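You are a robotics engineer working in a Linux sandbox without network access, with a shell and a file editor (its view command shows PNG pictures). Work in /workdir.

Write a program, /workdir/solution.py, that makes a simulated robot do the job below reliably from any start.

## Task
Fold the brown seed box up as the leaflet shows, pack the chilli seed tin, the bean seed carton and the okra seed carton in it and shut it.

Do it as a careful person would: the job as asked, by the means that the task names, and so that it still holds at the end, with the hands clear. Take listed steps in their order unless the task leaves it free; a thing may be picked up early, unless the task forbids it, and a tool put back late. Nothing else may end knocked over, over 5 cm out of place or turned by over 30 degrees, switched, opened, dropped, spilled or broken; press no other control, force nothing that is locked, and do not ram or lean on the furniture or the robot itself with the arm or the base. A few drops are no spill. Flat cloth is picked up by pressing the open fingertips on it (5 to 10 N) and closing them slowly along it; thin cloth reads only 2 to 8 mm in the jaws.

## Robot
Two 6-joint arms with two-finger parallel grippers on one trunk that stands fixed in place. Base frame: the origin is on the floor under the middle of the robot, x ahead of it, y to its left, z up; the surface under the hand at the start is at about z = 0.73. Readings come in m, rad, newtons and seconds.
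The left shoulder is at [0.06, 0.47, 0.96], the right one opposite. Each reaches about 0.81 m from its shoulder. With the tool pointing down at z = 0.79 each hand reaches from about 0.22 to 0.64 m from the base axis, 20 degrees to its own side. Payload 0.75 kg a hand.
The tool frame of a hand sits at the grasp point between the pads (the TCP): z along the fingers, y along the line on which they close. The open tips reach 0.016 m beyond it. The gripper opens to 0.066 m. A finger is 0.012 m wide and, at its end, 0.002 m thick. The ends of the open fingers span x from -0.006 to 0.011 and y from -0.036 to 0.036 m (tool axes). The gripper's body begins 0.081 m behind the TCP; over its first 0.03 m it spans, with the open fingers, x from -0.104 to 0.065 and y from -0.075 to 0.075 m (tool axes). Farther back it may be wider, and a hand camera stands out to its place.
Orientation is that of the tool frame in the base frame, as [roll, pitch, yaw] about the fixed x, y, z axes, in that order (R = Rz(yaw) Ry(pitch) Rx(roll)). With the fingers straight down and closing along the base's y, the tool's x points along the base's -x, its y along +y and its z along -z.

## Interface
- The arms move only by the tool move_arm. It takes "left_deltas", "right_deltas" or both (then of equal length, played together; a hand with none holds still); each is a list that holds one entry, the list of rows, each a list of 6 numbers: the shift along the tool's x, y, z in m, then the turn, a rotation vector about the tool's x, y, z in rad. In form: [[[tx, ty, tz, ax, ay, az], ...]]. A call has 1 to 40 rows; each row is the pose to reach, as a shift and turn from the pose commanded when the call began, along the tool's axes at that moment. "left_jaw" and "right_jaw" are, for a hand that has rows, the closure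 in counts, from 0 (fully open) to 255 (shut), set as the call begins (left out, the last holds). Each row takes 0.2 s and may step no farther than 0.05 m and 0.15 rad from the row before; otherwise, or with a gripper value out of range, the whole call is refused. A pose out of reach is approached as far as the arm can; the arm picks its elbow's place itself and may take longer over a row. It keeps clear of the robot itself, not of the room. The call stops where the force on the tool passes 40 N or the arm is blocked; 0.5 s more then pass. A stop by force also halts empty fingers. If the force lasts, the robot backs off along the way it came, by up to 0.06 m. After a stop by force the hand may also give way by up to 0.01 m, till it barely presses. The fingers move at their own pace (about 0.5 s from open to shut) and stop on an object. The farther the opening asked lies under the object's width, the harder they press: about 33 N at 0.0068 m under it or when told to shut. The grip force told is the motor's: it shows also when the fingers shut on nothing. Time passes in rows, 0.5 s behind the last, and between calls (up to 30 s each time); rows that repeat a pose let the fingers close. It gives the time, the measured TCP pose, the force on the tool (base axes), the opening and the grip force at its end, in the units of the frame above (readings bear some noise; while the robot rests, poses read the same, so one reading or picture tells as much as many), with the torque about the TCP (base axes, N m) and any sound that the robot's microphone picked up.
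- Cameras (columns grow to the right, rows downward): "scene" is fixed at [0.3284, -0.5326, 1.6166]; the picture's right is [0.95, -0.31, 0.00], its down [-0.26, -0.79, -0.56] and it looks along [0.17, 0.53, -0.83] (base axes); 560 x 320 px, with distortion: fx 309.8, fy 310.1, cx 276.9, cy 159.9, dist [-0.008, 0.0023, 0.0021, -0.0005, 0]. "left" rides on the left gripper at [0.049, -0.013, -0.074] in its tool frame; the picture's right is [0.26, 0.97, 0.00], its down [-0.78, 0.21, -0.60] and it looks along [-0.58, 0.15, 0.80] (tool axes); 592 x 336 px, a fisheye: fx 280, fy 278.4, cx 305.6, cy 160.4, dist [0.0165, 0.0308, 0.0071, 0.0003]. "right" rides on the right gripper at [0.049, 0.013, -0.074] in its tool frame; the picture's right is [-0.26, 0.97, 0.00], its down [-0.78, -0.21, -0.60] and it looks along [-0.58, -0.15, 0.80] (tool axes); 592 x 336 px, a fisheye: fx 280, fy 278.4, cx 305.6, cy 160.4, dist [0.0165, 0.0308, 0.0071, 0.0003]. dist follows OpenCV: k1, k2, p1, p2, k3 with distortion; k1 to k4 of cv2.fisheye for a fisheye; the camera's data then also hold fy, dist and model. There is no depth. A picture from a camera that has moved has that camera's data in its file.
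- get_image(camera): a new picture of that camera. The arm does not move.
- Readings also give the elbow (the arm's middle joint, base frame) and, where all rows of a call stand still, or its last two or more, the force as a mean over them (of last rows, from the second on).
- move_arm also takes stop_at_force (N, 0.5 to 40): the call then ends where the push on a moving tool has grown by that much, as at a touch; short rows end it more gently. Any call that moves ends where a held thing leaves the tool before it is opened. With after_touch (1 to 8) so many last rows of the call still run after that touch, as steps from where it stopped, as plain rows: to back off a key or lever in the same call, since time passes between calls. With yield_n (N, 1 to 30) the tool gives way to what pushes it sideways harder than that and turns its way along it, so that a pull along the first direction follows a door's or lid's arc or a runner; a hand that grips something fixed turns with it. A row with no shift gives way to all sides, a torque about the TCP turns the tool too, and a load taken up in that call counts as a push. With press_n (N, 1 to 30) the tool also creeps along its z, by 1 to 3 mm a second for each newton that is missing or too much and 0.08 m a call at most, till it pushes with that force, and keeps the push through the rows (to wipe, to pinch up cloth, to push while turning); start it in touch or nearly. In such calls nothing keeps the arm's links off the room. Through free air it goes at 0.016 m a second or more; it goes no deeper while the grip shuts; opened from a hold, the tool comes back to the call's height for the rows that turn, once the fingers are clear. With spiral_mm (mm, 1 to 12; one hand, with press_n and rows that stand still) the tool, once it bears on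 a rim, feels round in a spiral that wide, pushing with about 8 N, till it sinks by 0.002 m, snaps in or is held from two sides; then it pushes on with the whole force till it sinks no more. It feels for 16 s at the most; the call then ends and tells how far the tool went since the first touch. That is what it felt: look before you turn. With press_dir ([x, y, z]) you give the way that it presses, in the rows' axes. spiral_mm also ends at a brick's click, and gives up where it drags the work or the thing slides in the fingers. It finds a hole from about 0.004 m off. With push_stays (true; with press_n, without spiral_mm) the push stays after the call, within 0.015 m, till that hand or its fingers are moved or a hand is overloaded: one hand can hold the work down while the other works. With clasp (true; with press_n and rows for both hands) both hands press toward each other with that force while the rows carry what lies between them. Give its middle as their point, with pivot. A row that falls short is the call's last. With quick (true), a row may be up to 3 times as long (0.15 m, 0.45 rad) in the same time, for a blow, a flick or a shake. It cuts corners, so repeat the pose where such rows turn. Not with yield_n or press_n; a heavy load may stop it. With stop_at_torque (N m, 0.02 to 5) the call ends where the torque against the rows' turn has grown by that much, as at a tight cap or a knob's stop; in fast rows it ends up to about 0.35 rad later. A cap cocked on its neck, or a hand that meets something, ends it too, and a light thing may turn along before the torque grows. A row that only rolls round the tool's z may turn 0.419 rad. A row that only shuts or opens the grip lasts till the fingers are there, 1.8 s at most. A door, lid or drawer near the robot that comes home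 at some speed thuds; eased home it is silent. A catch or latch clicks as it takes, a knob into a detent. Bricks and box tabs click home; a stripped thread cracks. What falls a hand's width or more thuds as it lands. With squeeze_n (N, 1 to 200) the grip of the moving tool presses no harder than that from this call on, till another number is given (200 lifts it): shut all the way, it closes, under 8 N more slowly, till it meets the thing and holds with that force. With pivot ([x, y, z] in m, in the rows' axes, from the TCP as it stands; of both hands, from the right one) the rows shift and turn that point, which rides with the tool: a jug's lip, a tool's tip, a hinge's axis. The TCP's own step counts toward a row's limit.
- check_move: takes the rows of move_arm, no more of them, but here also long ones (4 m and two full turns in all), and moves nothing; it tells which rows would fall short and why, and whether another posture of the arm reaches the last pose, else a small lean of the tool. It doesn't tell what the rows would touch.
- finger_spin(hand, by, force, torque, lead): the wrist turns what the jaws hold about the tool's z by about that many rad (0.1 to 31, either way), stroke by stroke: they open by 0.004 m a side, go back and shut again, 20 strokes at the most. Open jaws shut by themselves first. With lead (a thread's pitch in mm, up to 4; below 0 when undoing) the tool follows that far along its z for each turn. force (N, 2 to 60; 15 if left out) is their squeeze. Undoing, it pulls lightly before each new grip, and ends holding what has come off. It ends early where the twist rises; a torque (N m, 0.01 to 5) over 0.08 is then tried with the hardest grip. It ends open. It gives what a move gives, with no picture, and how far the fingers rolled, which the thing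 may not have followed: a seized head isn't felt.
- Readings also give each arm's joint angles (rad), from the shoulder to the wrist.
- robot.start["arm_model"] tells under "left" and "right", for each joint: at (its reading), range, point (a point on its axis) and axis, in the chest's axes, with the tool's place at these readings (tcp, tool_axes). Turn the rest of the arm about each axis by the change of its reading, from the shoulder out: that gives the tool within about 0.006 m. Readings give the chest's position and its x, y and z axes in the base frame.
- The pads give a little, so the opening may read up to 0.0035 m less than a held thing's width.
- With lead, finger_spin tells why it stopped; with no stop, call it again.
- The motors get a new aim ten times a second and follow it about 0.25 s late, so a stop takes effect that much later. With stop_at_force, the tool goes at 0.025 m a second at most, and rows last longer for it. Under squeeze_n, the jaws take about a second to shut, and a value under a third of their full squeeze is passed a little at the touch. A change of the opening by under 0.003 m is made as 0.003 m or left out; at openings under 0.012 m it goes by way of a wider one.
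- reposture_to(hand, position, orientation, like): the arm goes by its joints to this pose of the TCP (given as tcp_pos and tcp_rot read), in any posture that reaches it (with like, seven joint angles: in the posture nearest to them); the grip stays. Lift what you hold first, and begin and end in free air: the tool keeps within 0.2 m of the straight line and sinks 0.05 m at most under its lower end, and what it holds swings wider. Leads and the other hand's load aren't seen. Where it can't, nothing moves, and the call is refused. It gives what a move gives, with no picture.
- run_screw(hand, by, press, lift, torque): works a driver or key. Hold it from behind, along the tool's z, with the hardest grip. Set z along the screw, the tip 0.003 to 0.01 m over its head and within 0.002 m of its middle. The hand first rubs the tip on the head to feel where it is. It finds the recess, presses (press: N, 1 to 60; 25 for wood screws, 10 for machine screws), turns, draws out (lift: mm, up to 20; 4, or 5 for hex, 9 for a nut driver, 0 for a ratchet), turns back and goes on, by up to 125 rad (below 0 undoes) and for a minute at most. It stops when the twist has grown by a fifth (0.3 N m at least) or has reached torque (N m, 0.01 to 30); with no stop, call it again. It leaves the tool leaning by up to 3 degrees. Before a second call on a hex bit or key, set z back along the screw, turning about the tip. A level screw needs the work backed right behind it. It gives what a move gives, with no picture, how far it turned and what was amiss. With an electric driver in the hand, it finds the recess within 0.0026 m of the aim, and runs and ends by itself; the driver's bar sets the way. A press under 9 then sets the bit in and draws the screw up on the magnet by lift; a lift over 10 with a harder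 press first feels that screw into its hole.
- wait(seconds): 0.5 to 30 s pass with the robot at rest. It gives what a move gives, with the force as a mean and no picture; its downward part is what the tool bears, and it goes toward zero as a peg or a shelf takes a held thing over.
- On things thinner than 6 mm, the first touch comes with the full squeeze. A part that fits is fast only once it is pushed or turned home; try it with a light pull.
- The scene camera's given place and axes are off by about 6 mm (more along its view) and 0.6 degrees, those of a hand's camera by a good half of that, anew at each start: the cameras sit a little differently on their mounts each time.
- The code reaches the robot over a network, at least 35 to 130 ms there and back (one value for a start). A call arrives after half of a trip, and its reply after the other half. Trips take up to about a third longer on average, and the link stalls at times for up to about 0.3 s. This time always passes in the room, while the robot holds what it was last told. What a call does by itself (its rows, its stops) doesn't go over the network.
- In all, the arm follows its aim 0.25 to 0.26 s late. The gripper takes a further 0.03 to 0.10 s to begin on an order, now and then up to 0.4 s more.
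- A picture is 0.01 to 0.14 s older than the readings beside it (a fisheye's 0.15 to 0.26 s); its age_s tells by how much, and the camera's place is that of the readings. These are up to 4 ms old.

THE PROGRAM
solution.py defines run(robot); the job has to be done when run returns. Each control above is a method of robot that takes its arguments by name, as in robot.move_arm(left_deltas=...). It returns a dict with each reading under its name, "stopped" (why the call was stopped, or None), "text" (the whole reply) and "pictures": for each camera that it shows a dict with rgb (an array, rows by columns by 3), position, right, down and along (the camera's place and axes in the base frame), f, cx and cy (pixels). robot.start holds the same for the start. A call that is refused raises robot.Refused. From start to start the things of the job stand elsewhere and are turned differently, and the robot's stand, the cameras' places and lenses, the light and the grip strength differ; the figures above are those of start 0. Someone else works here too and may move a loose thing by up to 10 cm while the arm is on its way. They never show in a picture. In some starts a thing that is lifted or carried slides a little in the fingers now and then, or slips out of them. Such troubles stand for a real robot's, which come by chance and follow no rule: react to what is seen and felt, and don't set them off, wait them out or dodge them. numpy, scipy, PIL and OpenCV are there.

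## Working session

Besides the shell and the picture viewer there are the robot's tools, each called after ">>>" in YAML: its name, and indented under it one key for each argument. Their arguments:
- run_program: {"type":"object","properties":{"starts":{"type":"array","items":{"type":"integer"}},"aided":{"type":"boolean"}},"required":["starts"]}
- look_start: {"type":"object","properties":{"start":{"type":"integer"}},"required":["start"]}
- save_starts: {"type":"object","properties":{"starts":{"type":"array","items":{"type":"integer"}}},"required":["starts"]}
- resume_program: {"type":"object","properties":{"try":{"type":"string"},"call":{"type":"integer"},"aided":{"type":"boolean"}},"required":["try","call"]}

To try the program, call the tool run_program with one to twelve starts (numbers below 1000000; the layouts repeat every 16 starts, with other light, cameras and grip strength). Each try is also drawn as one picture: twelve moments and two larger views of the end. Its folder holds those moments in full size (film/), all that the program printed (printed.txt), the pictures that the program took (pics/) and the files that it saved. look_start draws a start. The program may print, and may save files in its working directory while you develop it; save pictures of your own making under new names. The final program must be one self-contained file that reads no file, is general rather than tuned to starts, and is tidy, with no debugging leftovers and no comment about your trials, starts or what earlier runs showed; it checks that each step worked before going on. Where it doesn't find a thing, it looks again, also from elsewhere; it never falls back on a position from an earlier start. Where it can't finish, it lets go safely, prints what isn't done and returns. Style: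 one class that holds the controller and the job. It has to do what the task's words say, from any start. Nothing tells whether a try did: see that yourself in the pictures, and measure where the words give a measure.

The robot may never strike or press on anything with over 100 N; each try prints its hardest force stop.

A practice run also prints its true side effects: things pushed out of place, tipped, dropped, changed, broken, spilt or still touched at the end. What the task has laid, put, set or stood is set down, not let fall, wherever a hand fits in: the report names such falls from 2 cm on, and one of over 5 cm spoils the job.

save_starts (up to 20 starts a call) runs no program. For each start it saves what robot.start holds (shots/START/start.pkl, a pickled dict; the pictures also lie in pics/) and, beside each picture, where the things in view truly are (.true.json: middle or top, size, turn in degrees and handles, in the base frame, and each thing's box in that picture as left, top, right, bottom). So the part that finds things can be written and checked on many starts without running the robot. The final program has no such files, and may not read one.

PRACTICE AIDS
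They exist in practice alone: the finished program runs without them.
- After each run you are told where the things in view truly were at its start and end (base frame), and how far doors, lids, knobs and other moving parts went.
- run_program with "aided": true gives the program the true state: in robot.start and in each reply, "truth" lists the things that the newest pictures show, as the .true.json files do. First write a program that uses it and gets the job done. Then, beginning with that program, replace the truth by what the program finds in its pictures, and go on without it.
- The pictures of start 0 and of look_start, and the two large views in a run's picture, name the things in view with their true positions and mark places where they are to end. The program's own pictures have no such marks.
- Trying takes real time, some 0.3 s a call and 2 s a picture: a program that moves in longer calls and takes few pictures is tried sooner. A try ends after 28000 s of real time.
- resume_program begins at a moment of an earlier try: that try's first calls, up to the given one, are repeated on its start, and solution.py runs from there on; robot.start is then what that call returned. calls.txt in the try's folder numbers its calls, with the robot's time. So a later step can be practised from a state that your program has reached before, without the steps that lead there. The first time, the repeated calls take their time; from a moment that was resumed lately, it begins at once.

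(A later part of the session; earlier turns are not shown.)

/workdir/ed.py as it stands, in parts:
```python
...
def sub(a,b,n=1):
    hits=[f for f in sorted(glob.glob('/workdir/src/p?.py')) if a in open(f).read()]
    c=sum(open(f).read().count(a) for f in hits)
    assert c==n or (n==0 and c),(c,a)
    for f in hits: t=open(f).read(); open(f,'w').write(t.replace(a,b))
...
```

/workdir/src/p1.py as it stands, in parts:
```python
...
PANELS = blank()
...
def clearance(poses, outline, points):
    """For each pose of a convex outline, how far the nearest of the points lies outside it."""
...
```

```bash
cd /workdir && cat src/p5.py src/p6.py
```

```text
    # ---------------------------------------------------------------- moving the box about

    def crowding(self, poses, outline):
        """A penalty for each pose at which the outline comes near another thing."""
        points = [self.obstacles]
        for name, seen in self.items.items():
            if seen:
                rim = COMPASS[::3] if ITEMS[name].round else np.clip(COMPASS[::3] * 2, -1, 1)
                points.append(seen.place + rim * ITEMS[name].size[:2] / 2 @ rot(Z * seen.yaw).T[:2])
        return np.maximum(0, 25 - clearance(poses, outline, np.vstack(points))) ** 2

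    def free_site(self, site, outline):
        """The pose nearest to the site at which the outline keeps clear of other things."""
        shifts = vec(*itertools.product(range(-40, 41, 5), range(-80, 81, 10), range(-15, 16, 3)))
        costs = ((shifts / (4, 8, 2)) ** 2).sum(1) + self.crowding(site + shifts, outline) / 3
        return site + shifts[costs.argmin()]

    def plan_slide(self, goal):
        """Poses that turn the blank evenly toward the goal while its middle steers round the other things."""
        turn = wrap(goal[2] - self.pose[2])
        count = int(max(abs(turn) / 5, np.linalg.norm((goal - self.pose)[:2]) / 15)) + 2
        places = self.pose[:2] + vec(*itertools.product(range(-200, 201, 10), repeat=2))
        places = places[(np.abs(places - goal[:2]) < np.abs(self.pose - goal)[:2] + 80).all(1)]
        strides = ((places[:, None] - places) ** 2).sum(2) / 10
        overhang = np.maximum(0, self.table_edge + 50 - places[:, 0]) ** 2
        costs, stages = ((places - self.pose[:2]) ** 2).sum(1) * 1e3, []
        for yaw in self.pose[2] + np.linspace(0, turn, count)[:-1]:
            poses = np.c_[places, np.full(len(places), yaw)]
            totals = costs + self.crowding(poses, FLAT) + overhang + strides
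            stages.append((poses, totals.argmin(1)))
            costs = totals.min(1)
        path, index = [vec(*goal[:2], self.pose[2] + turn)], ((places - goal[:2]) ** 2).sum(1).argmin()
        for poses, best in stages[::-1]:
            index = best[index]
            path.insert(0, poses[index])
        return path

    def press_spots(self, path):
        """For each hand a spot of the blank that it reaches all along the path, the two well apart; or None."""
        spots = vec(*itertools.product((-70, -35, 0, 35, 70), (-150, -95, -50, 0, 50, 95, 140, 190, 235), [3]),
                    *itertools.product((-115, 115), (-95, -50, 0, 50, 95), [3]))
        tracks = np.array([spots @ rot(Z * pose[2]).T + vec(*pose[:2], 0) for pose in path])
        handy = {}
        for s, arm in self.arms.items():
            stretch = np.linalg.norm((tracks - arm.points[1])[..., :2], axis=2)
            handy[s] = ((tracks[..., 0] > max(self.table_edge + 10, 270)) & (np.abs(stretch - 485) < 145)).all(0)
        beside = (tracks[:, :, None, 1] - tracks[:, None, :, 1]).min(0)
        apart = np.linalg.norm(spots[:, None] - spots, axis=2)
        scores = (np.minimum(apart, 300) + beside / 5) * np.outer(handy[LEFT], handy[RIGHT]) * (beside > 140)
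        left, right = np.unravel_index(scores.argmax(), scores.shape)
        return {LEFT: tracks[:, left], RIGHT: tracks[:, right]} if scores.max() > 230 else None

    def slide(self, goal):
        """Slides the flat blank one stage toward the goal, under a fingertip of each hand."""
        path = self.plan_slide(goal)[:13]
        tracks = next(filter(None, (self.press_spots(path[:end]) for end in range(len(path), 1, -1))), None)
        if not tracks:
            raise RuntimeError("the blank is out of reach")
        axes = {s: self.at(s, np.zeros(3), tool(20, lean=8), pose=vec(0, 0, -90))[1] for s in HANDS}
        with self.checked(toward=20):
            self.travel({s: (tracks[s][0] + 70 * Z, axes[s], np.zeros(3)) for s in HANDS}, dict.fromkeys(HANDS, 0))
            for s in HANDS:
                self.pin(s, 16)
            self.move({s: [(point, axes[s], 6.5 * unit(point - before + 1e-6) - 16 * Z)
                           for before, point in zip(track, track[1:])] for s, track in tracks.items()}, step=10)
            self.pose = path[len(tracks[LEFT]) - 1]
            self.rise(*HANDS, height=60)

    def lay_out(self):
        """Brings the blank between the hands and learns the arms' errors closely from near views of it."""
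        for _ in range(3):
            self.bring_to(SIDE_SITES[LEFT], [(-175, 0, 0)])
            pose, errors = self.pose, {s: arm.errors for s, arm in self.arms.items()}
            views = self.tour([((125, 0, 170), tool(8, roll=-90)), ((110, -90, 80), tool(8, roll=-170)),
                               ((140, 30, 70), tool(22, roll=-80)), ((105, 140, 70), tool(35, 15, roll=-30)),
                               ((120, -20, 70), tool(30)), ((90, -80, 80), tool(25, roll=80))])
            if self.fit(views, (18, 10, 5, 3, 3), calibrate=True) > 0.75:
                return
            self.pose = pose
            for s, arm in self.arms.items():
                arm.errors = errors[s]
            self.look()
        raise RuntimeError("the views of the blank do not agree")

    def grip_wall(self, tilt):
        """Takes the front wall, or a side till that is made, in the left fingers. Gives that grip, so far lifted."""
        def grip(lift, pose=None):
            return self.at(LEFT, point + lift * Z, axes, pose=pose)

        if self.locked:
            point, axes, least = vec(3, -68, 25), tool(tilt, roll=90), 4
        else:
            angle = self.folds[SIDES[LEFT]]
            point, axes, least = vec(91.5, 0, 1.5) + 27 * swing(X, angle), tool(90 - angle), -1
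        self.travel({LEFT: self.at(LEFT, point - 75 * axes[:, 2], axes), RIGHT: self.aside(RIGHT)}, {LEFT: 32, RIGHT: 0})
        self.go(LEFT, grip(0), settle=True)
        self.go(LEFT, grip(0), jaws=0, least=4)
        if not least < self.width(LEFT) < 14:
            raise RuntimeError("the wall is not in the fingers")
        return grip

    def drag(self, grip, goal):
        """Draws the gripped box to the goal."""
        way = goal - self.pose
        way[2] = wrap(way[2])
        self.go(LEFT, grip(4), least=2)
        self.go(LEFT, *(grip(4, self.pose + way * t) for t in np.linspace(0, 1, int(abs(way[2]) / 8) + 2)),
                grip(0, goal), step=10)
        self.pose = vec(*goal)

    def bring_to(self, site, room=(), slack=1):
        """Moves the box as near to the site as other things allow, which also keep off the points in room."""
        def act(_):
            if self.folds[SIDES[LEFT]] < 38:
                return self.slide(goal)
            with self.checked():
                self.drag(self.grip_wall(6), goal)
                self.withdraw(LEFT, 30)

        goal = self.free_site(site, np.vstack([corners_of(np.zeros(3), self.folds), *room]))
        self.achieve("moving the box", lambda: np.all(np.abs(wrap(goal - self.pose)) < slack * NEAR), act, tries=8)

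    # ---------------------------------------------------------------- folding the tray

    def raise_side(self, s, attempt):
        """Folds a side up with one finger. A flat side is first prised off the table by friction on its cut edge."""
        def edge(angle, radius=47, inward=0, upward=0, height=0.5):
            return self.finger(s, vec(91.5, 0, height) + radius * swing(X, angle), tool(10 if flat else 40), 30,
                               upward * swing(X, angle + 90) - inward * swing(X, angle))

        def brace(force):
            return self.at(-s, (10, 0, 3), tool(26), vec(-force, 0, -18))

        self.bring_to(SIDE_SITES[s], [(175 * s, 0, 0)])
        name, down, grip = SIDES[s], (4, 6, 3)[attempt % 3], min(15 + attempt, 17)
        flat = self.folds[name] < 5
        with self.checked({name: (0, 90)}):
            self.travel({s: edge(0, 57, height=70), -s: self.at(-s, (10, 0, 80), tool(26))}, {s: 30, -s: 0})
            self.go(s, edge(0, 57, height=12), settle=True)
            self.pin(-s, 18)
            if flat:
                self.go(s, edge(0, 56, height=4), edge(0, 53, 0, -down), least=3)
                self.move({s: [edge(0, 47, 2, -down), edge(0, 47, grip, -down / 2)], -s: [brace(0), brace(5)]}, least=3)
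                self.go(s, *(edge(a, 47, grip, 3 * (a / 36) ** 0.7) for a in (1, *range(2, 39, 2))), pace=3)
                self.wait(1.5)
                self.move({s: [edge(32, 47), edge(24, 62)], -s: [brace(0)]}, least=3)
                self.folds[name] = 12
            else:
                self.go(s, edge(0, 54, height=2.5), edge(0, 42, height=2.5), least=3)
                self.go(s, *(edge(a, 35, 0, max(a / 18, 3)) for a in (15, 30, 45, 65, 80, 95, 110)),
                        edge(80, 39), edge(55, 43), edge(50, 61), least=3)
                self.folds[name] = 50
            self.rise(s, -s)

    def overfold_sides(self, angles, seconds):
        """Presses both sides in against each other, so far past upright that they spring back to it."""
        def push(s, angle, force=0, radius=36):
            point = vec(91.5 + 1.5 * sin(angle), 0, 1.5) + radius * swing(X, angle) - 2.5 * swing(X, angle + 90)
            return self.at(s, point, tool(25), force * swing(X, angle + 90))

        with self.checked({**dict.fromkeys(SIDES.values(), (50, 110)), **dict.fromkeys(EARS.values(), (-36, 10))}):
            self.travel({s: self.at(s, (142, 0, 80), tool(25)) for s in HANDS}, dict.fromkeys(HANDS, 0))
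            self.move({s: [push(s, 25, radius=55)] for s in HANDS}, settle=True)
            self.move({s: [push(s, min(a, angles[s]), np.interp(min(a, angles[s]), (50, 130, 150), (0, 6, 10)))
                           for a in np.linspace(35, max(angles.values()), 18)] for s in HANDS})
            self.wait(seconds)
            self.move({s: [push(s, a) for a in np.linspace(angles[s] - 10, 60, 9)] for s in HANDS})
            self.folds.update(dict.fromkeys(SIDES.values(), 87))
            self.rise(*HANDS)

    def fold_sides(self):
        for s, name in SIDES.items():
            self.achieve(f"lifting the {name}", lambda: self.folds[name] > 38, partial(self.raise_side, s), tries=8)
        angles = dict.fromkeys(HANDS, 150.0)

        def act(attempt):
            if attempt:
                for s, name in SIDES.items():
                    angles[s] = np.clip(angles[s] + (89 - self.folds[name]) / 0.5 - 2, 120, 158)
            self.bring_to(TRAY_SITE)
            self.overfold_sides(angles, 20)

        self.achieve("setting the sides upright", lambda: min(self.folds[name] for name in SIDES.values()) > 87.5, act)

    def fold_ear(self, s, end, attempt):
        """Pinches an ear at the front (end -1) or the back (end 1) and swings it in, past square."""
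        def pinch(angle, height=28):
            turn = rot(3 * Y) @ rot(Z * angle * end)
            axes = tool(0, roll=180 + max(8 - angle, 0)) if end < 0 else tool(0, lean=13)
            return self.at(s, vec(91.5, 68 * end, 1.5) + turn @ (0, 40 * end, height), turn @ axes)

        self.bring_to(TRAY_SITE)
        name, overfold = EARS[s, end], 148 + 5 * attempt
        start = self.folds[name]
        if s == LEFT:
            hover = self.at(RIGHT, (70, 175, 85), tool(30))
        else:
            hover = self.at(LEFT, (52, 108, 85), tool(24, 10)) if end < 0 else self.at(LEFT, (45, -105, 85), tool(24))
        with self.checked({name: (-30, 120)}):
            self.travel({s: self.at(s, (170, 60 * end, 130), tool(12, roll=-90 + 60 * end)), -s: hover}, {s: 30, -s: 0})
            self.travel({s: pinch(start, 80)})
            self.go(s, pinch(start), settle=True)
            self.pin(-s, 14)
            self.go(s, pinch(max(start, 8)), jaws=0, least=4)
            self.go(s, *(pinch(a) for a in np.linspace(max(start, 8), overfold, 15)))
            self.wait(4)
            self.go(s, *(pinch(a) for a in np.linspace(overfold, 92, 6)))
            self.folds[name] = 86
            self.rise(s, jaws=20)
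            self.rise(-s)

    def fold_ears(self):
        for (s, end), name in EARS.items():
            self.achieve(f"folding the {name}", lambda: self.folds[name] > 78, partial(self.fold_ear, s, end))

    def raise_front(self, _):
        """Tips the tray up by an ear so that a finger gets under the front wall, and folds that up."""
        def under(angle, x, off, force=0, radius=75):
            face = swing(-Y, angle + 90)
            return self.finger(LEFT, x * X + on_front(angle, 0, 0, radius - 55, off), fork(40, face), 30, force * face)

        def ear(height):
            return self.at(RIGHT, (-52, -68 - 40 * cos(self.folds["left front ear"]), height), tool(22, roll=-87))

        self.bring_to(TRAY_SITE)
        with self.checked({"front wall": (0, 90)}):
            self.travel({LEFT: under(0, 140, 80)}, {LEFT: 30})
            self.travel({RIGHT: ear(88)}, {RIGHT: 25})
            self.move({RIGHT: [ear(28)], LEFT: [under(0, 112, 40), under(0, 107, 10)]}, settle=True)
            self.go(RIGHT, ear(28), jaws=0, least=4)
            self.go(RIGHT, ear(43), least=4)
            self.go(LEFT, under(0, 100, 1), under(0, 80, 1), least=3)
            self.go(RIGHT, ear(30), least=3)
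            self.rise(RIGHT, height=85, jaws=20)
            self.go(RIGHT, self.at(RIGHT, (0, -15, 85), tool(20)), jaws=0)
            self.pin(RIGHT, 18)
            self.go(LEFT, *(under(a, 77, -5, min(3, 4 * (a / 90) ** 0.6)) for a in range(10, 86, 5)))
            self.wait(4)
            self.go(LEFT, *(under(a, 78, -4) for a in range(80, 44, -5)), under(45, 110, -4), under(60, 120, -4, radius=120))
            self.folds["front wall"] = 45
            self.rise(RIGHT)

    def crease_wall_top(self, _):
        """Pinches the narrow wall top and bends it over, so that the wall later rolls at the right crease first."""
        def pinch(wall, top, along=-4, off=0):
            axes = tool(27, roll=90, lean=90 - wall - top - 6 * min(top / 20, 1))
            return self.at(LEFT, on_front(wall, top, 0, along, off), axes)

        def outside(height):
            return self.at(LEFT, (0, -135, height), tool(27, roll=90, lean=-5))

        self.bring_to(TRAY_SITE)
        with self.checked({"front wall": (20, 70), "wall top": (0, 90), "inner wall": (0, 0)}):
            self.travel({LEFT: outside(115), RIGHT: self.at(RIGHT, (70, 112, 85), tool(28, 20))}, {LEFT: 40, RIGHT: 0})
            self.pin(RIGHT, 20)
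            self.go(LEFT, outside(62), settle=True)
            self.go(LEFT, pinch(80, 0, 22, 17), step=10)
            self.go(LEFT, pinch(80, 0, 22), pinch(80, 0), jaws=16, least=3)
            self.go(LEFT, pinch(80, 0), jaws=0, least=4)
            self.go(LEFT, *(pinch(np.interp(a, (23, 64), (80, 48)), a) for a in range(0, 93, 4)))
            self.wait(5)
            self.go(LEFT, *(pinch(48, a) for a in range(86, 49, -6)))
            self.go(LEFT, pinch(48, 50), pinch(48, 50, 65), jaws=25, least=4)
            self.folds.update({"front wall": 46, "wall top": 51})
            self.rise(LEFT, RIGHT)

    def roll_front(self):
        """Rolls the inner wall over the ears and down with one finger, while the other hand pins the floor."""
        def push(wall, top, total, along=33, gap=0):
            force = np.interp(total, (105, 150, 200, 250), (0, 3, 7, 8)) * (gap == 0) * swing(-Y, total + 90)
            point = 22 * X + on_front(wall, top, total - wall - top, along, -gap - 1.5 - 2.5 * max(0, sin(total)))
            return self.finger(LEFT, point, tool(14, roll=90), -48, force)

        wall, top, inner = (self.folds[name] for name in FRONT)
        total = wall + top + inner
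        self.travel({LEFT: self.astride(125, -135), RIGHT: self.at(RIGHT, (46, 18, 85), tool(18))}, {LEFT: 48, RIGHT: 0})
        self.pin(RIGHT, 20)
        if inner < 35:
            self.go(LEFT, push(wall, top, total, gap=16), settle=True)
            self.go(LEFT, *(push(*row) for row in np.linspace((wall, top, total), (89, 65, total + 56), 9)))
            self.go(LEFT, *(push(*row) for row in np.linspace((89, 65, total + 56, 33), (89, 92, 200, 33), 8)))
        else:
            self.go(LEFT, self.astride(100, -74), self.astride(38, -74), jaws=OPEN, settle=True)
            self.go(LEFT, self.astride(44, -40), step=5)
            self.go(LEFT, self.astride(75, -40), self.astride(75, -62), jaws=48)
        self.go(LEFT, *(push(*row) for row in np.linspace((89, 92, 200, 33), (89, 92, 235, 35), 8)))

    def astride(self, height, y=-68, force=0):
        """A pose of the left hand with a finger on either side of the front wall."""
        return self.at(LEFT, (22, y, height), tool(14, roll=90), force)

    def seat_tabs(self):
        """Squeezes the double wall at its foot and presses on its top till the tabs click into the floor."""
        def on_top(height, force=0):
            return self.at(RIGHT, (50, -62, height), tool(26), force)

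        self.move({LEFT: [self.astride(19)], RIGHT: [(*self.arms[RIGHT].aim[:2], -8 * Z)]}, {LEFT: 28}, least=3)
        for _ in range(3):
            self.go(LEFT, self.astride(11, force=5), jaws=28, least=4)
            self.go(LEFT, self.astride(11), jaws=0, least=5)
            if self.width(LEFT) < 12:
                break
        self.folds.update(zip(FRONT, (90, 82, 98)))
        self.rise(RIGHT, height=70)
        self.go(RIGHT, on_top(72), on_top(62), settle=True)
        self.go(LEFT, self.astride(11), jaws=0, least=3, squeeze_n=10)
        self.go(RIGHT, on_top(51), least=2)
        for force in (13, 18, 22):
            self.move({RIGHT: [on_top(51, force)], LEFT: [self.astride(9, force=force - 3)]}, least=5, hold=15)
            if self.clicks:
                break
        self.rise(RIGHT)
        self.rise(LEFT, jaws=24)

    def lock_front(self, _):
        self.bring_to(TRAY_SITE)
        doubts, self.clicks = dict(zip(FRONT, ((36, 64), (40, 64), (0, 80)))), 0
        with self.checked(doubts):
            self.roll_front()
            self.seat_tabs()
            if self.clicks:
                self.locked = True
                doubts.clear()
                self.folds.update(dict.fromkeys([*SIDES.values(), EARS[LEFT, -1], EARS[RIGHT, -1]], 90))
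                self.creased = [EARS[LEFT, 1], EARS[RIGHT, 1]]
            else:
                self.folds.update(zip(FRONT, (52, 54, 58)))

    def fold_front(self):
        self.achieve("raising the front wall", lambda: self.folds["front wall"] > 35, self.raise_front)

    def fold_inner_wall(self):
        self.achieve("creasing the wall top", lambda: self.folds["wall top"] > 35, self.crease_wall_top)
        self.achieve("locking the front wall", lambda: self.locked, self.lock_front)
```

```bash
cd /workdir && cat src/p7.py src/p8.py src/p9.py; cat mk.py dev.py last.sh tr.sh ed.py
```

```text
    # ---------------------------------------------------------------- folding the lid

    def float_lid(self, attempt):
        """Tips the tray over the pinned lid. That sets the lid's crease, so that its rim then stands off the table."""
        def tipped(angle):
            hinge = vec(0, 119.5, 1.5)
            return self.at(LEFT, hinge + rot(-X * angle) @ (vec(3, -68, 25) - hinge), tool(14, roll=90, lean=-angle))

        self.bring_to(LID_SITES[RIGHT], ELBOW_ROOM)
        with self.checked({"lid": (0, 40)}, toward=100):
            self.grip_wall(14)
            self.go(RIGHT, self.at(RIGHT, (40, 150, 80), tool(25)))
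            self.pin(RIGHT, 12)
            self.go(LEFT, *(tipped(a) for a in np.linspace(0, 45 + 4 * attempt, 8)))
            self.wait(3)
            self.go(LEFT, *(tipped(a) for a in (32, 22, 12)))
            self.rise(RIGHT)
            self.go(LEFT, tipped(6), tipped(0))
            self.folds["lid"] = 13
            self.rise(LEFT, jaws=30)

    def fold_flap(self, attempt):
        def under(angle, x, off, force=0, radius=28):
            point = vec(x, 252.5, 1.5) + radius * swing(Y, angle) + off * swing(Y, angle + 90)
            axes = fork(np.interp(angle, (60, 130), (46, 36)), swing(Y, min(angle, 85) + 90))
            return self.finger(RIGHT, point, axes, 64, force * swing(Y, angle + 90))

        self.bring_to(LID_SITES[RIGHT], ELBOW_ROOM)
        self.lift_lid()
        with self.checked({"flap": (0, 90)}, toward=100):
            self.travel({RIGHT: under(0, 128, 90), LEFT: self.at(LEFT, (15, 170, 90), tool(32, 45))}, {RIGHT: 64, LEFT: 0})
            self.move({RIGHT: [under(0, 130, 8)], LEFT: [self.at(LEFT, (15, 170, 35), tool(32, 45))]}, settle=True)
            self.go(LEFT, self.at(LEFT, (15, 170, 12), tool(32, 45)), least=2)
            self.go(RIGHT, under(0, 90, 2), under(0, 59, 1), least=3)
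            self.go(LEFT, *(self.at(LEFT, (15, 170, 3), tool(32, 45), force) for force in (0, 22)), least=4)
            self.go(RIGHT, *(under(a, np.interp(a, (30, 90), (57, 54)), np.interp(a, (20, 50, 90), (-9, -7, -2)),
                                   np.interp(a, (15, 40, 100), (5, 4, 3.5))) for a in np.linspace(20, 100 + 10 * attempt, 16)))
            self.wait(5)
            self.go(RIGHT, *(under(a, 54, -4) for a in range(90, 44, -10)), under(45, 110, -4, radius=40), under(70, 110, -4, radius=90))
            self.folds["flap"] = 52
            self.rise(LEFT)

    def fold_wing(self, s, overfold):
        def under(x, z, force=0, tilt=46):
            return self.finger(s, (x, 200, z), tool(tilt, 0 if s == RIGHT else 15), 65, force)

        def arc(angle, effort=0):
            force = effort * np.interp(angle, (0, 30, 90, 170), (0, 3, 5, 7)) * swing(X, angle + 90)
            return under(87 + 28 * cos(angle) + 2 * sin(angle), 28 * sin(angle) + max(0, -4 * cos(angle)), force,
                         np.interp(angle, (60, 130), (46, 36)))

        def holder(height, force=0):
            return self.at(-s, (20, 160, height), tool(30, 45 if s == RIGHT else 15), force)

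        name = f"{HANDS[s]} wing"
        self.lift_lid()
        self.bring_to(LID_SITES[s], ELBOW_ROOM)
        with self.checked({name: (0, 120)}, toward=100):
            self.travel({s: under(165, 90), -s: holder(100)}, {s: 60, -s: 0})
            self.move({s: [under(165, 10), under(150, 5)], -s: [holder(45)]}, settle=True)
            self.go(s, under(135, 2), under(113, 2), least=3)
            self.go(-s, holder(3), holder(3, 18), least=4)
            self.go(s, *(arc(a, 1) for a in np.linspace(20, overfold, 11)), least=2)
            self.wait(4)
            self.go(s, *(arc(a) for a in np.linspace(overfold, 70, 7)), under(115, 35), under(135, 85))
            self.folds[name] = 88
            self.rise(-s)

    def lift_lid(self):
        self.achieve("creasing the lid", lambda: self.folds["lid"] > 6, self.float_lid)

    def fold_lid(self):
        self.achieve("folding the flap", lambda: self.folds["flap"] > 42, self.fold_flap)
        for s in (RIGHT, LEFT):
            name = f"{HANDS[s]} wing"
            self.achieve(f"folding the {name}", lambda: self.folds[name] > 83, lambda attempt: self.fold_wing(s, 160 + 5 * attempt))

    def raise_back(self, _):
        """Folds the back wall up, with the lid as its lever."""
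        def under(wall, lid, x, off, force=0):
            axes = fork(np.interp(wall + lid, (50, 105), (46, 36)), swing(Y, min(wall + lid, 85) + 90))
            return self.finger(RIGHT, x * X + on_lid(wall, lid, 95, off), axes, 60, force * swing(Y, wall + lid + 90))

        self.lift_lid()
        self.bring_to(PACK_SITE, ELBOW_ROOM[1:2])
        with self.checked({"back wall": (0, 70)}):
            self.travel({RIGHT: under(0, 0, 150, 90), LEFT: self.at(LEFT, (30, -32, 90), tool(18, 20, 90))}, {RIGHT: 60, LEFT: 0})
            self.go(RIGHT, under(0, 0, 150, 8), settle=True)
            self.pin(LEFT, 20)
            self.go(RIGHT, under(0, 0, 110, 1), under(0, 0, 75, 1), least=3)
            self.go(RIGHT, *(under(a, 15, np.interp(a, (10, 70), (74, 68)), np.interp(a, (10, 70), (-9, -2)), 2) for a in np.linspace(0, 84, 18)))
            self.wait(4)
            self.go(RIGHT, *(under(a, 15, 68, -4) for a in range(80, 29, -10)), under(30, 15, 140, -4))
            self.folds.update({"back wall": 33, "lid": 15})
            self.rise(LEFT, RIGHT, height=130)

    def fold_back(self):
        self.achieve("raising the back wall", lambda: self.folds["back wall"] > 22, self.raise_back)

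    # ---------------------------------------------------------------- packing

    def grasp(self, s, name, height, back=0):
        """The pose in which a hand takes an item where it was seen; moved back, it shows it to the camera."""
        item, seen = ITEMS[name], self.items[name]
        twist = 0 if item.round else wrap(seen.yaw - self.pose[2] - item.turn, 180)
        axes = rot(Z * twist) @ self.berth(s, name, 0)[1]
        return seen.place + height * Z + axes @ (20 * (back > 0), 0, -back), axes, np.zeros(3)

    def berth(self, s, name, height, outside=False):
        """The pose in which a hand holds an item over its place in the box, or abreast of that outside it."""
        item = ITEMS[name]
        return self.at(s, (175 if outside else s * item.place[0], item.place[1], height),
                       tool(0) if item.turn else tool(18, roll=-90))

    def seek(self, name):
        """Looks for an item over the whole table, beginning where it was last seen."""
        spots = [vec(x, y, 0) for y in (-280, 300, -90, 90, -440, 440) for x in (340, 500)]
        if self.items[name]:
            spots.sort(key=lambda spot: np.linalg.norm(spot - self.items[name].place))
        for spot in spots:
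            s = LEFT if spot[1] > 0 else RIGHT
            axes = self.at(s, spot, tool(14, roll=-90), pose=vec(0, 0, -90))[1]
            self.travel({-s: self.aside(-s)})
            seen = self.sight(self.photograph({s: (spot + axes @ (110, 0, -250), axes, np.zeros(3))}), name)
            if seen:
                return seen
        raise RuntimeError(f"the {name} is nowhere to be seen")

    def close_in(self, name):
        """Nears an item, look by look, till it lies just before the fingers. Gives the hand."""
        s, near = None, False
        for _ in range(7):
            before = self.items[name] = self.items[name] or self.seek(name)
            if s is None or s * before.place[1] > 60:
                s = LEFT if before.place[1] > self.pose[1] else RIGHT
                self.travel({hand: self.aside(hand) for hand in HANDS})
            views = self.photograph({s: self.grasp(s, name, 6, 60 if near else 130)})
            seen = self.items[name] = self.sight(views, name) or self.seek(name)
            shift = np.linalg.norm(seen.place - before.place)
            if near and shift < 10:
                return s
            near = shift < 30
        raise RuntimeError(f"the {name} could not be made out")

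    def transfer(self, s, name):
        """Picks an item up, carries it low and sets it down at its place in the box."""
        def held():
            return abs(self.width(s) - width + 1) < 4

        width = ITEMS[name].size[1]
        inside = clearance(self.pose, PANELS["floor"].corners, self.items[name].place[None]) < 0
        way = [self.grasp(s, name, 6), self.grasp(s, name, 34)]
        if not inside:
            way += [self.berth(s, name, 34, True), self.berth(s, name, 68, True), self.berth(s, name, 68)]
        self.go(s, self.grasp(s, name, 60), way[1], jaws=min(width + (12 if inside else 26), OPEN), settle=True)
        self.go(s, way[0], least=3)
        self.go(s, way[0], jaws=0, least=8, squeeze_n=6)
        if not held():
            raise RuntimeError(f"the {name} is not in the fingers")
        try:
            self.go(s, *way[1:], self.berth(s, name, 34), self.berth(s, name, 26), step=20, least=2, settle=True)
        except RuntimeError:
            if held():
                self.go(s, self.grasp(s, name, max(self.arms[s].aim[0][2], 6)), way[0])
            raise
        self.go(s, self.berth(s, name, 8), least=3)
        self.go(s, self.berth(s, name, 8), jaws=width + 7, least=5)
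        self.go(s, self.berth(s, name, 100))

    def stowed(self, name):
        """Whether the item was last seen lying at its place in the box."""
        item, seen = ITEMS[name], self.items[name]
        if not seen:
            return False
        twist = 0 if item.round else wrap(seen.yaw - self.pose[2] - item.turn, 180)
        return np.linalg.norm(seen.place - self.berth(RIGHT, name, 0)[0]) + abs(twist) / 3 < 15

    def pack(self, name):
        def act(_):
            with self.checked():
                s = self.close_in(name)
                if not self.stowed(name):
                    self.transfer(s, name)
            if not self.stowed(name):
                self.items[name] = self.sight(self.views, name) or self.seek(name)

        self.bring_to(PACK_SITE, slack=2)
        self.achieve(f"packing the {name}", partial(self.stowed, name), act, tries=6)

    # ---------------------------------------------------------------- shutting

    def close_lid(self, _):
        """The right hand brings the lid down from behind; the left steadies the box, then tucks the flap in."""
        def front(y, z, force=0, tilt=45):
            return self.at(LEFT, (0, y, z), tool(tilt, 90, 90), force)

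        def behind(wall, lid, along, tilt, opening=OPEN, push=0, brace=0, off=-1.5):
            opening += 5 * (wall + lid + tilt < 180)
            return self.finger(RIGHT, on_lid(wall, lid, along, off), tool(tilt, -90), -opening,
                               push * swing(Y, wall + lid + 90) - brace * Y)

        def on_flap(lid, flap, push, gap=0):
            face = swing(Y, 180 + lid + flap)
            point = on_lid(90, lid, 133) + np.interp(lid, (76, 81), (24, 15)) * swing(Y, 90 + lid + flap)
            point -= (1.5 + gap + 4.9 * abs(sin(45 + lid + flap))) * face
            return front(*point[1:], push * face)

        self.bring_to(SHUT_SITE, slack=2)
        with self.checked({"lid": (0, 96), "back wall": (20, 92)}):
            self.travel({RIGHT: self.aside(RIGHT)}, {RIGHT: 0})
            self.travel({LEFT: front(-100, 90), RIGHT: self.at(RIGHT, (0, 290, 130), tool(50, -90))}, {LEFT: OPEN})
            self.move({LEFT: [front(-90, 30)], RIGHT: [behind(8, 15, 140, 65, 0)]}, settle=True)
            self.go(LEFT, front(-77, 30), least=3)
            for *row, opening in ((25, 15, 122, 65, 0), (40, 17, 122, 65, 0), (55, 22, 120, 60, 33)):
                self.go(RIGHT, behind(*row, opening, 1.6), jaws=opening, least=5)
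            self.go(RIGHT, *(behind(*row, push=200 / row[2]) for row in (
                (70, 27, 105, 55), (85, 32, 80, 42), (90, 45, 66, 35), (90, 52, 60, 35), (90, 66, 56, 35))), jaws=OPEN, least=6)
            self.go(LEFT, front(-100, 35), front(-100, 80), on_flap(66, 50, 0, gap=8))
            tuck = ((66, 55, 1), (66, 70, 3), (66, 85, 4), (66, 105, 5), (72, 105, 5), (77, 103, 5), (81, 98, 4))
            self.move({LEFT: [on_flap(*row) for row in tuck],
                       RIGHT: [behind(90, lid, 56, 68 - lid / 2, push=4 + (lid - 66) / 4, brace=0.7 * push) for lid, _, push in tuck]}, least=6)
            self.go(LEFT, front(-75, 62), front(-75, 100), front(-58, 90, tilt=20), least=3)
            self.move({LEFT: [front(-58, 53, force, 20) for force in (0, 6, 12)],
                       RIGHT: [behind(90, 90, 56, 24, brace=3, off=-5)]}, least=5)
            self.wait(5)
            self.folds.update({"back wall": 88, "lid": 92, "flap": 88})
            self.go(RIGHT, *(self.at(RIGHT, point, tool(24, -90)) for point in ((0, 70, 70), (0, 150, 150))), least=3)
            self.rise(LEFT, height=130)

    def is_shut(self):
        hidden = not any(self.sight(self.views, name) for name in ITEMS)
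        return hidden and self.folds["back wall"] + self.folds["lid"] > 174

    def shut(self):
        self.achieve("shutting the lid", self.is_shut, self.close_lid)

    # ---------------------------------------------------------------- the job

    def steps(self):
        return [("finding the things", self.survey),
                ("laying the blank out", self.lay_out),
                ("folding the sides", self.fold_sides),
                ("folding the ears", self.fold_ears),
                ("folding the front wall", self.fold_front),
                ("locking the inner wall", self.fold_inner_wall),
                ("folding the flap and the wings", self.fold_lid),
                ("folding the back wall", self.fold_back),
                *((f"packing the {name}", partial(self.pack, name)) for name in ITEMS),
                ("shutting the box", self.shut)]

    def run(self):
        steps = self.steps()
        for index, (_, step) in enumerate(steps):
            try:
                step()
            except RuntimeError as trouble:
                self.let_go()
                print(f"Gave up, as {trouble}. Not done: {', '.join(name for name, _ in steps[index:])}.")
                return
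        print("The box is folded, packed and shut.")


def run(robot):
    SeedBoxJob(robot).run()
"""mk.py [final] [keep=runs/x/keepN.pkl] [last=N] [truth=1]"""
import sys,glob,pickle,zlib
src=''.join(open(f).read() for f in sorted(glob.glob('/workdir/src/p?.py')))
if 'final' not in sys.argv:
    o=dict(a.split('=') for a in sys.argv[1:]); k=o.pop('keep',None); K=open(k,'rb').read() if k else None
    if K: print('resume',k.split('/keep')[0],'call',pickle.loads(zlib.decompress(K))[1])
    x=o.pop('exp',None)
    src+=open('/workdir/dev.py').read()+(open(x).read()+'\nDev.run=exp\n' if x else '')+f'OPT={ {a:eval(b) for a,b in o.items()} }\nKEPT={K!r}\n'
open('/workdir/solution.py','w').write(src); compile(src,'s','exec')


# ---- development harness
import pickle,sys,traceback,time
np.set_printoptions(precision=1,suppress=True,linewidth=200)
def tname(n): return n.replace('brown seed box','').strip().replace('lid wing','wing').replace('lid flap','flap')
def short(n): return ''.join(w[0] for w in n.split())
class Tap:
    def __init__(s,r,n): s._r=r; s.start=r.start; s.Refused=r.Refused; s.n=n; s.T={}; s.log=[]; s.note(r.start)
    def note(s,o):
        s.T.update({tname(t['name']):dict(t,n=s.n) for t in o.get('truth',[])})
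    def __getattr__(s,name):
        def f(**a):
            s.n+=1; o=getattr(s._r,name)(**a); s.note(o)
            if name!='get_image':
                x=[l[:160] for l in o['text'].split('\n') if not l.startswith(('left_','right_','chest','time','truth','stops so far')) and 'allow' not in l]
                if x and 'stopped' not in x[0]: print(f'  NOTE #{s.n}',x)
            return o
        return f
def truth_state(T,since=-1):
    T={k:t for k,t in T.items() if t['n']>=since}
    f={k:T[k]['now'] for k in HINGES if k in T and 'now' in T[k]}
    if '' not in T: return None,f
    pose=vec(*np.array(T['']['centre'][:2])*1e3,T['']['yaw'])
    return pose,f
class Dev(SeedBoxJob):
    def snap(self,s):
        v=SeedBoxJob.snap(self,s); v.id=len(PICS)
        PICS.append(dict(s=s,joints=v.joints,png=cv2.imencode('.png',v.rgb)[1],n=self.robot.n,T=dict(self.robot.T),errors=self.arms[s].errors.copy())); return v
    def play(self,rows,jaws,settle,**k):
        try: SeedBoxJob.play(self,rows,jaws,settle,**k)
        finally:
            if self.pose is not None:
                who=[f.name for f in traceback.extract_stack() if f.name not in('play','move','go','travel','<lambda>')][-1]
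                B=rot(Z*self.pose[2]); o=vec(*self.pose[:2],0); F=lambda v:','.join(f'{x:.0f}' for x in v); line=f'#{self.robot.n} {who}'
                for s in rows:
                    p=self.tip(s)[0]; line+=f" | {HANDS[s][0]} {F((p-o)@B)} e {F((p-rows[s][-1][0])@B)} F {F(np.array(self.reply[HANDS[s]+'_contact_force'])@B)} w{self.width(s):.0f}"
                tp,tf=truth_state(self.robot.T,self.robot.n)
                if tp is not None: line+=f" | box {F((vec(*tp[:2],0)-o)@B[:,:2])},{wrap(tp[2]-self.pose[2]):.0f} t{self.robot.T['']['tilt']:.0f}"
                line+=' '+' '.join(f'{short(n)}={a:.0f}' for n,a in tf.items() if abs(a-SHOWN.get(n,0))>1.4 and not SHOWN.update({n:a}))
                TRACE.append(line)
    def send(self,commands,jaws,options):
        SeedBoxJob.send(self,commands,jaws,options)
        for s in commands:
            q=self.read_joints(s); qc=self.inverse(s,*self.arms[s].command,q)[0]; tcp,_,P,A=self.forward(s,q); h=HANDS[s]
            TAU.append((self.robot.n,s,q,qc-q,np.cross(A,tcp-P)@self.reply[h+'_contact_force']/1e3+A@self.reply[h+'_torque']))
    def compare(self,tag,since):
        tp,tf=truth_state(self.robot.T,since); o=f'  {tag} #{self.robot.n} {self.pose}'
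        if tp is not None: o+=f' err {vec(*(self.pose-tp)[:2],wrap(self.pose[2]-tp[2]))}'
        for n,a in self.folds.items():
            if abs(a-SEEN.get(n,0))>2.5 or abs(a-tf.get(n,a))>4:
                SEEN[n]=a; o+=f' {short(n)}={a:.0f}'+(f'({tf[n]:.0f})' if n in tf else '')+('!' if abs(a-tf.get(n,a))>5 else '')
        print(o)
    def fit(self,views,reaches,*a,**k):
        q=SeedBoxJob.fit(self,views,reaches,*a,**k)
        if k.get('calibrate'): self.compare(f'cal q{q:.2f}',-1)
        return q
    def sight(self,views,name):
        r=SeedBoxJob.sight(self,views,name); t=self.robot.T.get(name)
        o='none' if not r else f'{r.place[:2].round()} {r.yaw:.0f} m{r.misfit:.1f}'+(f" err {(r.place[:2]-np.array(t['centre'][:2])*1e3).round()} {0 if ITEMS[name].round else wrap(r.yaw-t['yaw'],180):.0f}" if t else '')
        if views: TRACE.append(f'#{self.robot.n} sight {name[:4]} pic{views[0].id} {o}')
        return r
    def state(self): return {k:v for k,v in self.__dict__.items() if k not in('robot','reply','views')}
    def interpret(self,views,doubts):
        rec=dict(ids=[v.id for v in views],pose=self.pose.copy(),folds=dict(self.folds),doubts=doubts,n=self.robot.n); since=PICS[views[0].id]['n']
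        q=SeedBoxJob.interpret(self,views,doubts); rec.update(out=(self.pose.copy(),dict(self.folds),q),truth=truth_state(self.robot.T,since)); LOOKS.append(rec)
        self.compare(f'look{len(LOOKS)-1} q{q:.2f}',since)
        if OPT.get('truth'): self.folds.update(rec['truth'][1]); q=max(0.9,self.fit(views,(10,5,3)))
        return q
    def steps(self):
        def wrapped(i,name,f):
            def g():
                import zlib
                print(f'STEP {i} {name} #{self.robot.n} t={self.reply["time_s"]:.0f}'); open(f'keep{i}.pkl','wb').write(zlib.compress(pickle.dumps((i,self.robot.n,self.state()))))
                r=f()
                if r is not None: self.compare(f'-> {r}',-1)
            return name,g
        return [wrapped(i,*x) for i,x in enumerate(SeedBoxJob.steps(self))][OPT.get('first',0):OPT.get('last',99)+1]
def run(robot):
    global TAU,PICS,LOOKS,TRACE,SHOWN,SEEN
    import zlib
    TAU=[]; PICS,LOOKS,TRACE,SHOWN,SEEN=[],[],[],{},{}
    if KEPT:
        i,n,st=pickle.loads(zlib.decompress(KEPT)); OPT['first']=i; j=Dev.__new__(Dev); j.__dict__.update(st); j.robot=Tap(robot,n); j.views=[]; j.wait(0.5)
    else: j=Dev(Tap(robot,0))
    o=sys.stdout; sys.stdout=open('out.txt','w')
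    try: j.run()
    except Exception: traceback.print_exc(file=sys.stdout,limit=-4)
    finally:
        print('END',j.robot.n,j.reply['time_s'],' '.join(f'{short(n)}={a:.0f}' for n,a in truth_state(j.robot.T)[1].items() if abs(a)>1))
        sys.stdout.close(); sys.stdout=o; open('trace.txt','w').write('\n'.join(TRACE)+'\n')
        pickle.dump(dict(tau=TAU,pics=PICS,looks=LOOKS,state=j.state()),open('log.pkl','wb'))
n=$(ls runs | tail -1 | cut -d_ -f1); for d in runs/${1:-$n}_*; do echo "== $d"; cut -c1-220 $d/out.txt; done
# tr.sh dirglob from to
awk -v a=${2:-0} -v b=${3:-9999} '{n=substr($1,2)+0} n>=a&&n<=b' runs/$1*/trace.txt | grep -v " photograph \| rise \| pin " | cut -c1-170
import glob
def sub(a,b,n=1):
    hits=[f for f in sorted(glob.glob('/workdir/src/p?.py')) if a in open(f).read()]
    c=sum(open(f).read().count(a) for f in hits)
    assert c==n or (n==0 and c),(c,a)
    for f in hits: t=open(f).read(); open(f,'w').write(t.replace(a,b))
def method(text):
    """replaces the method (with decorators) of the same name"""
    import re
    name=re.search(r'def (\w+)',text).group(1); ind=re.search(r'( *)def ',text).group(1)
    for f in sorted(glob.glob('/workdir/src/p?.py')):
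        t=open(f).read(); m=re.search(rf'^(?:{ind}@.*\n)*{ind}def {name}\(.*\n(?:(?:{ind} .*)?\n)*',t,re.M)
        if m: open(f,'w').write(t[:m.start()]+('' if 'DELETE' in text else text.strip('\n')+('\n\n' if ind else '\n\n\n'))+t[m.end():]); return
    assert 0,name
```

```bash
cd /workdir && python3 - <<'E'
from ed import *
sub('''            if seen:
                rim =''','''            if seen and not self.in_box(name):
                rim =''')
sub('''        inside = clearance(self.pose, PANELS["floor"].corners, self.items[name].place[None]) < 0
''','''        inside = self.in_box(name)
''')
sub('''    def stowed(self, name):''','''    def in_box(self, name):
        return self.locked and clearance(self.pose, PANELS["floor"].corners, self.items[name].place[None]) < 0

    def stowed(self, name):''')
E
cat dry.py; cat off.py; python3 dry.py 0 2>&1 | tail -30; python3 mk.py
```

```text
"""dry.py layout... : kinematic run with contact checks"""
from off import *
import functools,traceback,os
from scipy.spatial import cKDTree
def _box(x,y,d,st=6):
    g=np.stack(np.meshgrid(*[np.linspace(a,b,max(2,int(abs(b-a)/st)+1)) for a,b in(x,y,d)],indexing='ij'),-1).reshape(-1,3); return g*[1,1,-1]
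@functools.lru_cache(None)
def gripper(w):
    G={'rail':_box((-28,22),(-62,62),(97,127),5),'mount':_box((-28,22),(-42-w/2,42+w/2),(82,100),5),'cam':_box((20,62),(-25,25),(78,127),5),'dummy':_box((-107,-25),(-25,25),(97,127),5),'wrist':_box((-35,30),(-35,35),(127,240),12)}
    G['f']=np.array([(x,s*(w/2+y),-d) for s in (1,-1) for d in np.arange(0,97,2.5) for x in np.linspace(-4.9-.344*min(d,62),4.9+.213*min(d,70),2+int(d/10)) for y in(.09*min(d,60),2.5+.39*min(d,60))])
    return G
short=lambda n:''.join(w[0] for w in n.split())
class Dry(SeedBoxJob):
    notes={}
    def play(self,rows,jaws,settle,**k):
        who=[f for f in traceback.extract_stack() if f.name not in('play','move','go','travel','<lambda>','photograph','tour','<listcomp>','pin','rise')][-1]; key=f'{who.name}:{who.lineno}'
        q={s:a.joints for s,a in self.arms.items()}; aim={s:a.aim for s,a in self.arms.items()}
        SeedBoxJob.play(self,rows,jaws,settle,**k); hit=set(); gap=99; far={}
        T=placed(self.pose,self.folds) if self.pose is not None else {}
        for i in range(len(next(iter(rows.values())))):
            C={}
            for s in HANDS:
                p,R,_=rows[s][i] if s in rows else aim[s]; G={g:p+P@R.T for g,P in gripper(round(self.arms[s].jaws)).items()}; C[s]=np.vstack(list(G.values()))[::3]; h=HANDS[s][0]
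                if s not in rows: continue
                q[s]=self.joints_for(s,p,R,q[s])
                if abs(q[s][4])<.15: hit.add(h+':SING')
                if abs(q[s][5])>2.9: hit.add(h+':q6')
                if np.linalg.norm(p-200*R[:,2]-self.arms[s].points[1])>578: far[h]=max(far.get(h,0),np.linalg.norm(p-200*R[:,2]-self.arms[s].points[1]))
                if ((C[s][:,0]<195)&(C[s][:,2]<100)).any(): hit.add(h+':BODY')
                for g,W in G.items():
                    if g=='f' and 'fingers' not in sys.argv: continue
                    if g!='f' and W[:,2].min()<24: hit.add(f'{h}:{g}:z')
                    for n,(Q,t) in T.items():
                        L=(W-t)@Q; L=L[np.abs(L[:,2]-1.5)<3]; P=PANELS[n]
                        if len(L) and (L@P.outward.T<(P.corners*P.outward).sum(1)+1).all(1).any(): hit.add(f'{h}:{g}:{short(n)}')
            gap=min(gap,cKDTree(C[1]).query(C[-1],distance_upper_bound=25)[0].min())
        hit|={f'{h}:far{d:.0f}' for h,d in far.items()}
        if gap<25: hit.add(f'GAP{gap:.0f}')
        if hit: print('   ',key,' '.join(sorted(hit)))
        self.sync()
    def sync(self):
        self.reply=dict(self.reply)
        for s,a in self.arms.items():
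            p,R=self.forward(s,a.joints)[:2]; h=HANDS[s]; a.command=(p,R)
            self.reply.update({h+'_tcp_pos':(p+TABLE)/1e3,h+'_tcp_rot':Rotation.from_matrix(R).as_euler('xyz'),h+'_joint angles':np.insert(a.joints,2,0),h+'_gripper_width':max(a.jaws,getattr(self,'thick',8))/1e3})
    def send(self,commands,jaws,options):
        self.t+=.2*len(next(iter(commands.values())))+.6; self.n+=1
        for s in commands:
            if jaws.get(s) is not None: self.arms[s].jaws=jaws[s]
        if self.folds['inner wall']>80: self.clicks=2
    def wait(self,t): self.t+=t
    def snap(self,s): self.np+=1; return SimpleNamespace(s=s)
    def interpret(self,v,d): self.thick=8; return 1
    def fit(self,*a,**k): return 1
    def sight(self,views,name): return self.items[name] if self.folds['lid']<80 else None
    def transfer(self,s,name): self.thick=ITEMS[name].size[1]; SeedBoxJob.transfer(self,s,name); self.items[name]=SimpleNamespace(place=self.at(1,(*ITEMS[name].place,0),np.eye(3))[0],yaw=self.pose[2]+ITEMS[name].turn,misfit=1)
    def overfold_sides(self,*a): SeedBoxJob.overfold_sides(self,*a); self.folds.update({'left side':89,'right side':89})
    def slide(self,g):
        p=self.plan_slide(g); SeedBoxJob.slide(self,g); print('   slid',self.pose,'goal',g,'clear',25-np.sqrt(self.crowding(p,FLAT)).round()[[0,-1]],25-np.sqrt(self.crowding(p,FLAT)).max().round())
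    def survey(self):
        import json
        T={t['name']:t for f in glob.glob(f'shots/{self.k}/pics/*.true.json') for t in (lambda x:x if isinstance(x,list) else x['things'])(json.load(open(f)))}
        self.pose=flatpose(list(T.values())); self.items={n:SimpleNamespace(place=vec(*T[n]['centre'][:2],0)*1e3,yaw=T[n].get('yaw',0),misfit=1) if n in T else None for n in ITEMS}
        self.obstacles=np.zeros((0,3)); self.table_edge=corners_of(self.pose,self.folds)[:,0].min()
        if os.path.exists('obst.pkl'):
            o=pickle.load(open('obst.pkl','rb')).get(self.k)
            if o: self.obstacles,self.items=o
        print('   ',self.pose,len(self.obstacles))
if __name__=='__main__':
    o=dict(a.split('=') for a in sys.argv[1:] if '=' in a)
    for k in [int(a) for a in sys.argv[1:] if a.isdigit()]:
        j=Dry(Fake(pickle.load(open(f'shots/{k}/start.pkl','rb')))); j.k=k; j.t=j.n=j.np=0; print('LAYOUT',k)
        for name,f in j.steps()[:int(o.get('last',99))+1]:
            try: f()
            except RuntimeError as e: print('FAIL',name,e); break
            if 'last' not in o: print(name,f't={j.t:.0f} n={j.n} pics={j.np}',j.pose)
"""offline helpers"""
import pickle,glob,sys,time,numpy as np
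exec(''.join(open(f).read() for f in sorted(glob.glob('/workdir/src/p?.py'))))
from mont import mont
np.set_printoptions(precision=2,suppress=True,linewidth=200)
class Fake:
    Refused=KeyError
    def __init__(s,start): s.start=start
    def get_image(s,camera): return {'pictures':{camera:{'rgb':s.rgb}}}
def mkview(j,s,rgb,joints=None):
    j.robot.rgb=rgb; v=SeedBoxJob.snap(j,s)
    if joints is not None: v.joints=joints
    return v
def overlay(j,v,sc=1,reach=3):
    im=cv2.resize(v.rgb[...,::-1],None,fx=sc,fy=sc,interpolation=cv2.INTER_CUBIC)
    m=j.match(v,j.camera(v),placed(j.pose,j.folds),EDGED,reach)
    for p,a,o,st in zip(m.pixels,m.across,m.offsets,m.strength):
        cv2.circle(im,tuple(((p+.5)*sc*8-4).astype(int)),10,(0,255,0) if st>.3 and abs(o)<2 else (0,0,255),-1,cv2.LINE_AA,3)
    cs=cv2.findContours((cv2.resize(j.arms[v.s].clear,None,fx=sc,fy=sc)<.5).astype(np.uint8),0,1)[0]; cv2.drawContours(im,cs,-1,(255,128,0))
    return im[::-1,::-1].copy()
def flatpose(T):
    T={t['name'].replace('brown seed box','').strip():t for t in T}
    M={'':(0,0),'right front ear':(115.7,-97.3),'left front ear':(-115.7,-97.3),'right back ear':(115.7,95),'left back ear':(-115.7,95),'right side':(115.7,0),'left side':(-115.7,0),'lid':(0,186.2),'lid flap':(0,272.2),'front wall':(0,-95.7),'back wall':(0,95.7),'inner wall':(0,-150.1),'wall top':(0,-123.2),'right lid wing':(105.2,189.1),'left lid wing':(-105.2,189.1)}
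    a=np.array([complex(*M[n]) for n in M if n in T]);b=np.array([complex(*T[n]['centre'][:2])*1e3 for n in M if n in T])
    r=((b-b.mean())*(a-a.mean()).conj()).sum(); r/=abs(r); o=b.mean()-r*a.mean()
    return vec(o.real,o.imag,np.degrees(np.angle(r)))
def load(d):
    L=pickle.load(open(d+'/log.pkl','rb')); j=SeedBoxJob.__new__(SeedBoxJob); j.__dict__.update(L['state']); j.robot=Fake(None); j.read_joints=lambda s:None
    def view(i):
        p=L['pics'][i]; v=mkview(j,p['s'],cv2.imdecode(p['png'],1),p['joints']); j.develop(v); v.T=p['T']; v.n=p['n']; return v
    return j,view,L
LAYOUT 0
    [479.22  34.35 167.83] 0
finding the things t=0 n=0 pics=0 [479.22  34.35 167.83]
   slid [389.22  44.35 227.24] goal [ 385.   45. -108.] clear [14. 25.] 14.0
   slid [385.  45. 252.] goal [ 385.   45. -108.] clear [25. 25.] 25.0
laying the blank out t=64 n=22 pics=16 [385.  45. 252.]
folding the sides t=247 n=78 pics=30 [ 378.   28. -105.]
folding the ears t=385 n=122 pics=38 [ 378.   28. -105.]
folding the front wall t=429 n=137 pics=40 [ 378.   28. -105.]
    seat_tabs:1122 l:mount:iw
    seat_tabs:1123 l:mount:iw
    seat_tabs:1136 GAP23
    look:773 GAP7
locking the inner wall t=519 n=167 pics=44 [ 378.   28. -105.]
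    float_lid:1173 l:far580
folding the flap and the wings t=705 n=218 pics=56 [ 330.   70. -102.]
folding the back wall t=770 n=236 pics=60 [ 360.   20. -102.]
packing the okra seed carton t=798 n=247 pics=64 [ 360.   20. -102.]
packing the bean seed carton t=828 n=258 pics=68 [ 360.   20. -102.]
packing the chilli seed tin t=854 n=269 pics=72 [ 360.   20. -102.]
    close_lid:1374 l:dummy:z
    close_lid:1375 l:dummy:z
    close_lid:1378 r:cam:f r:dummy:f r:mount:f r:mount:l r:rail:f
    close_lid:1382 r:mount:l
shutting the box t=940 n=293 pics=76 [ 390.   80. -182.]
```

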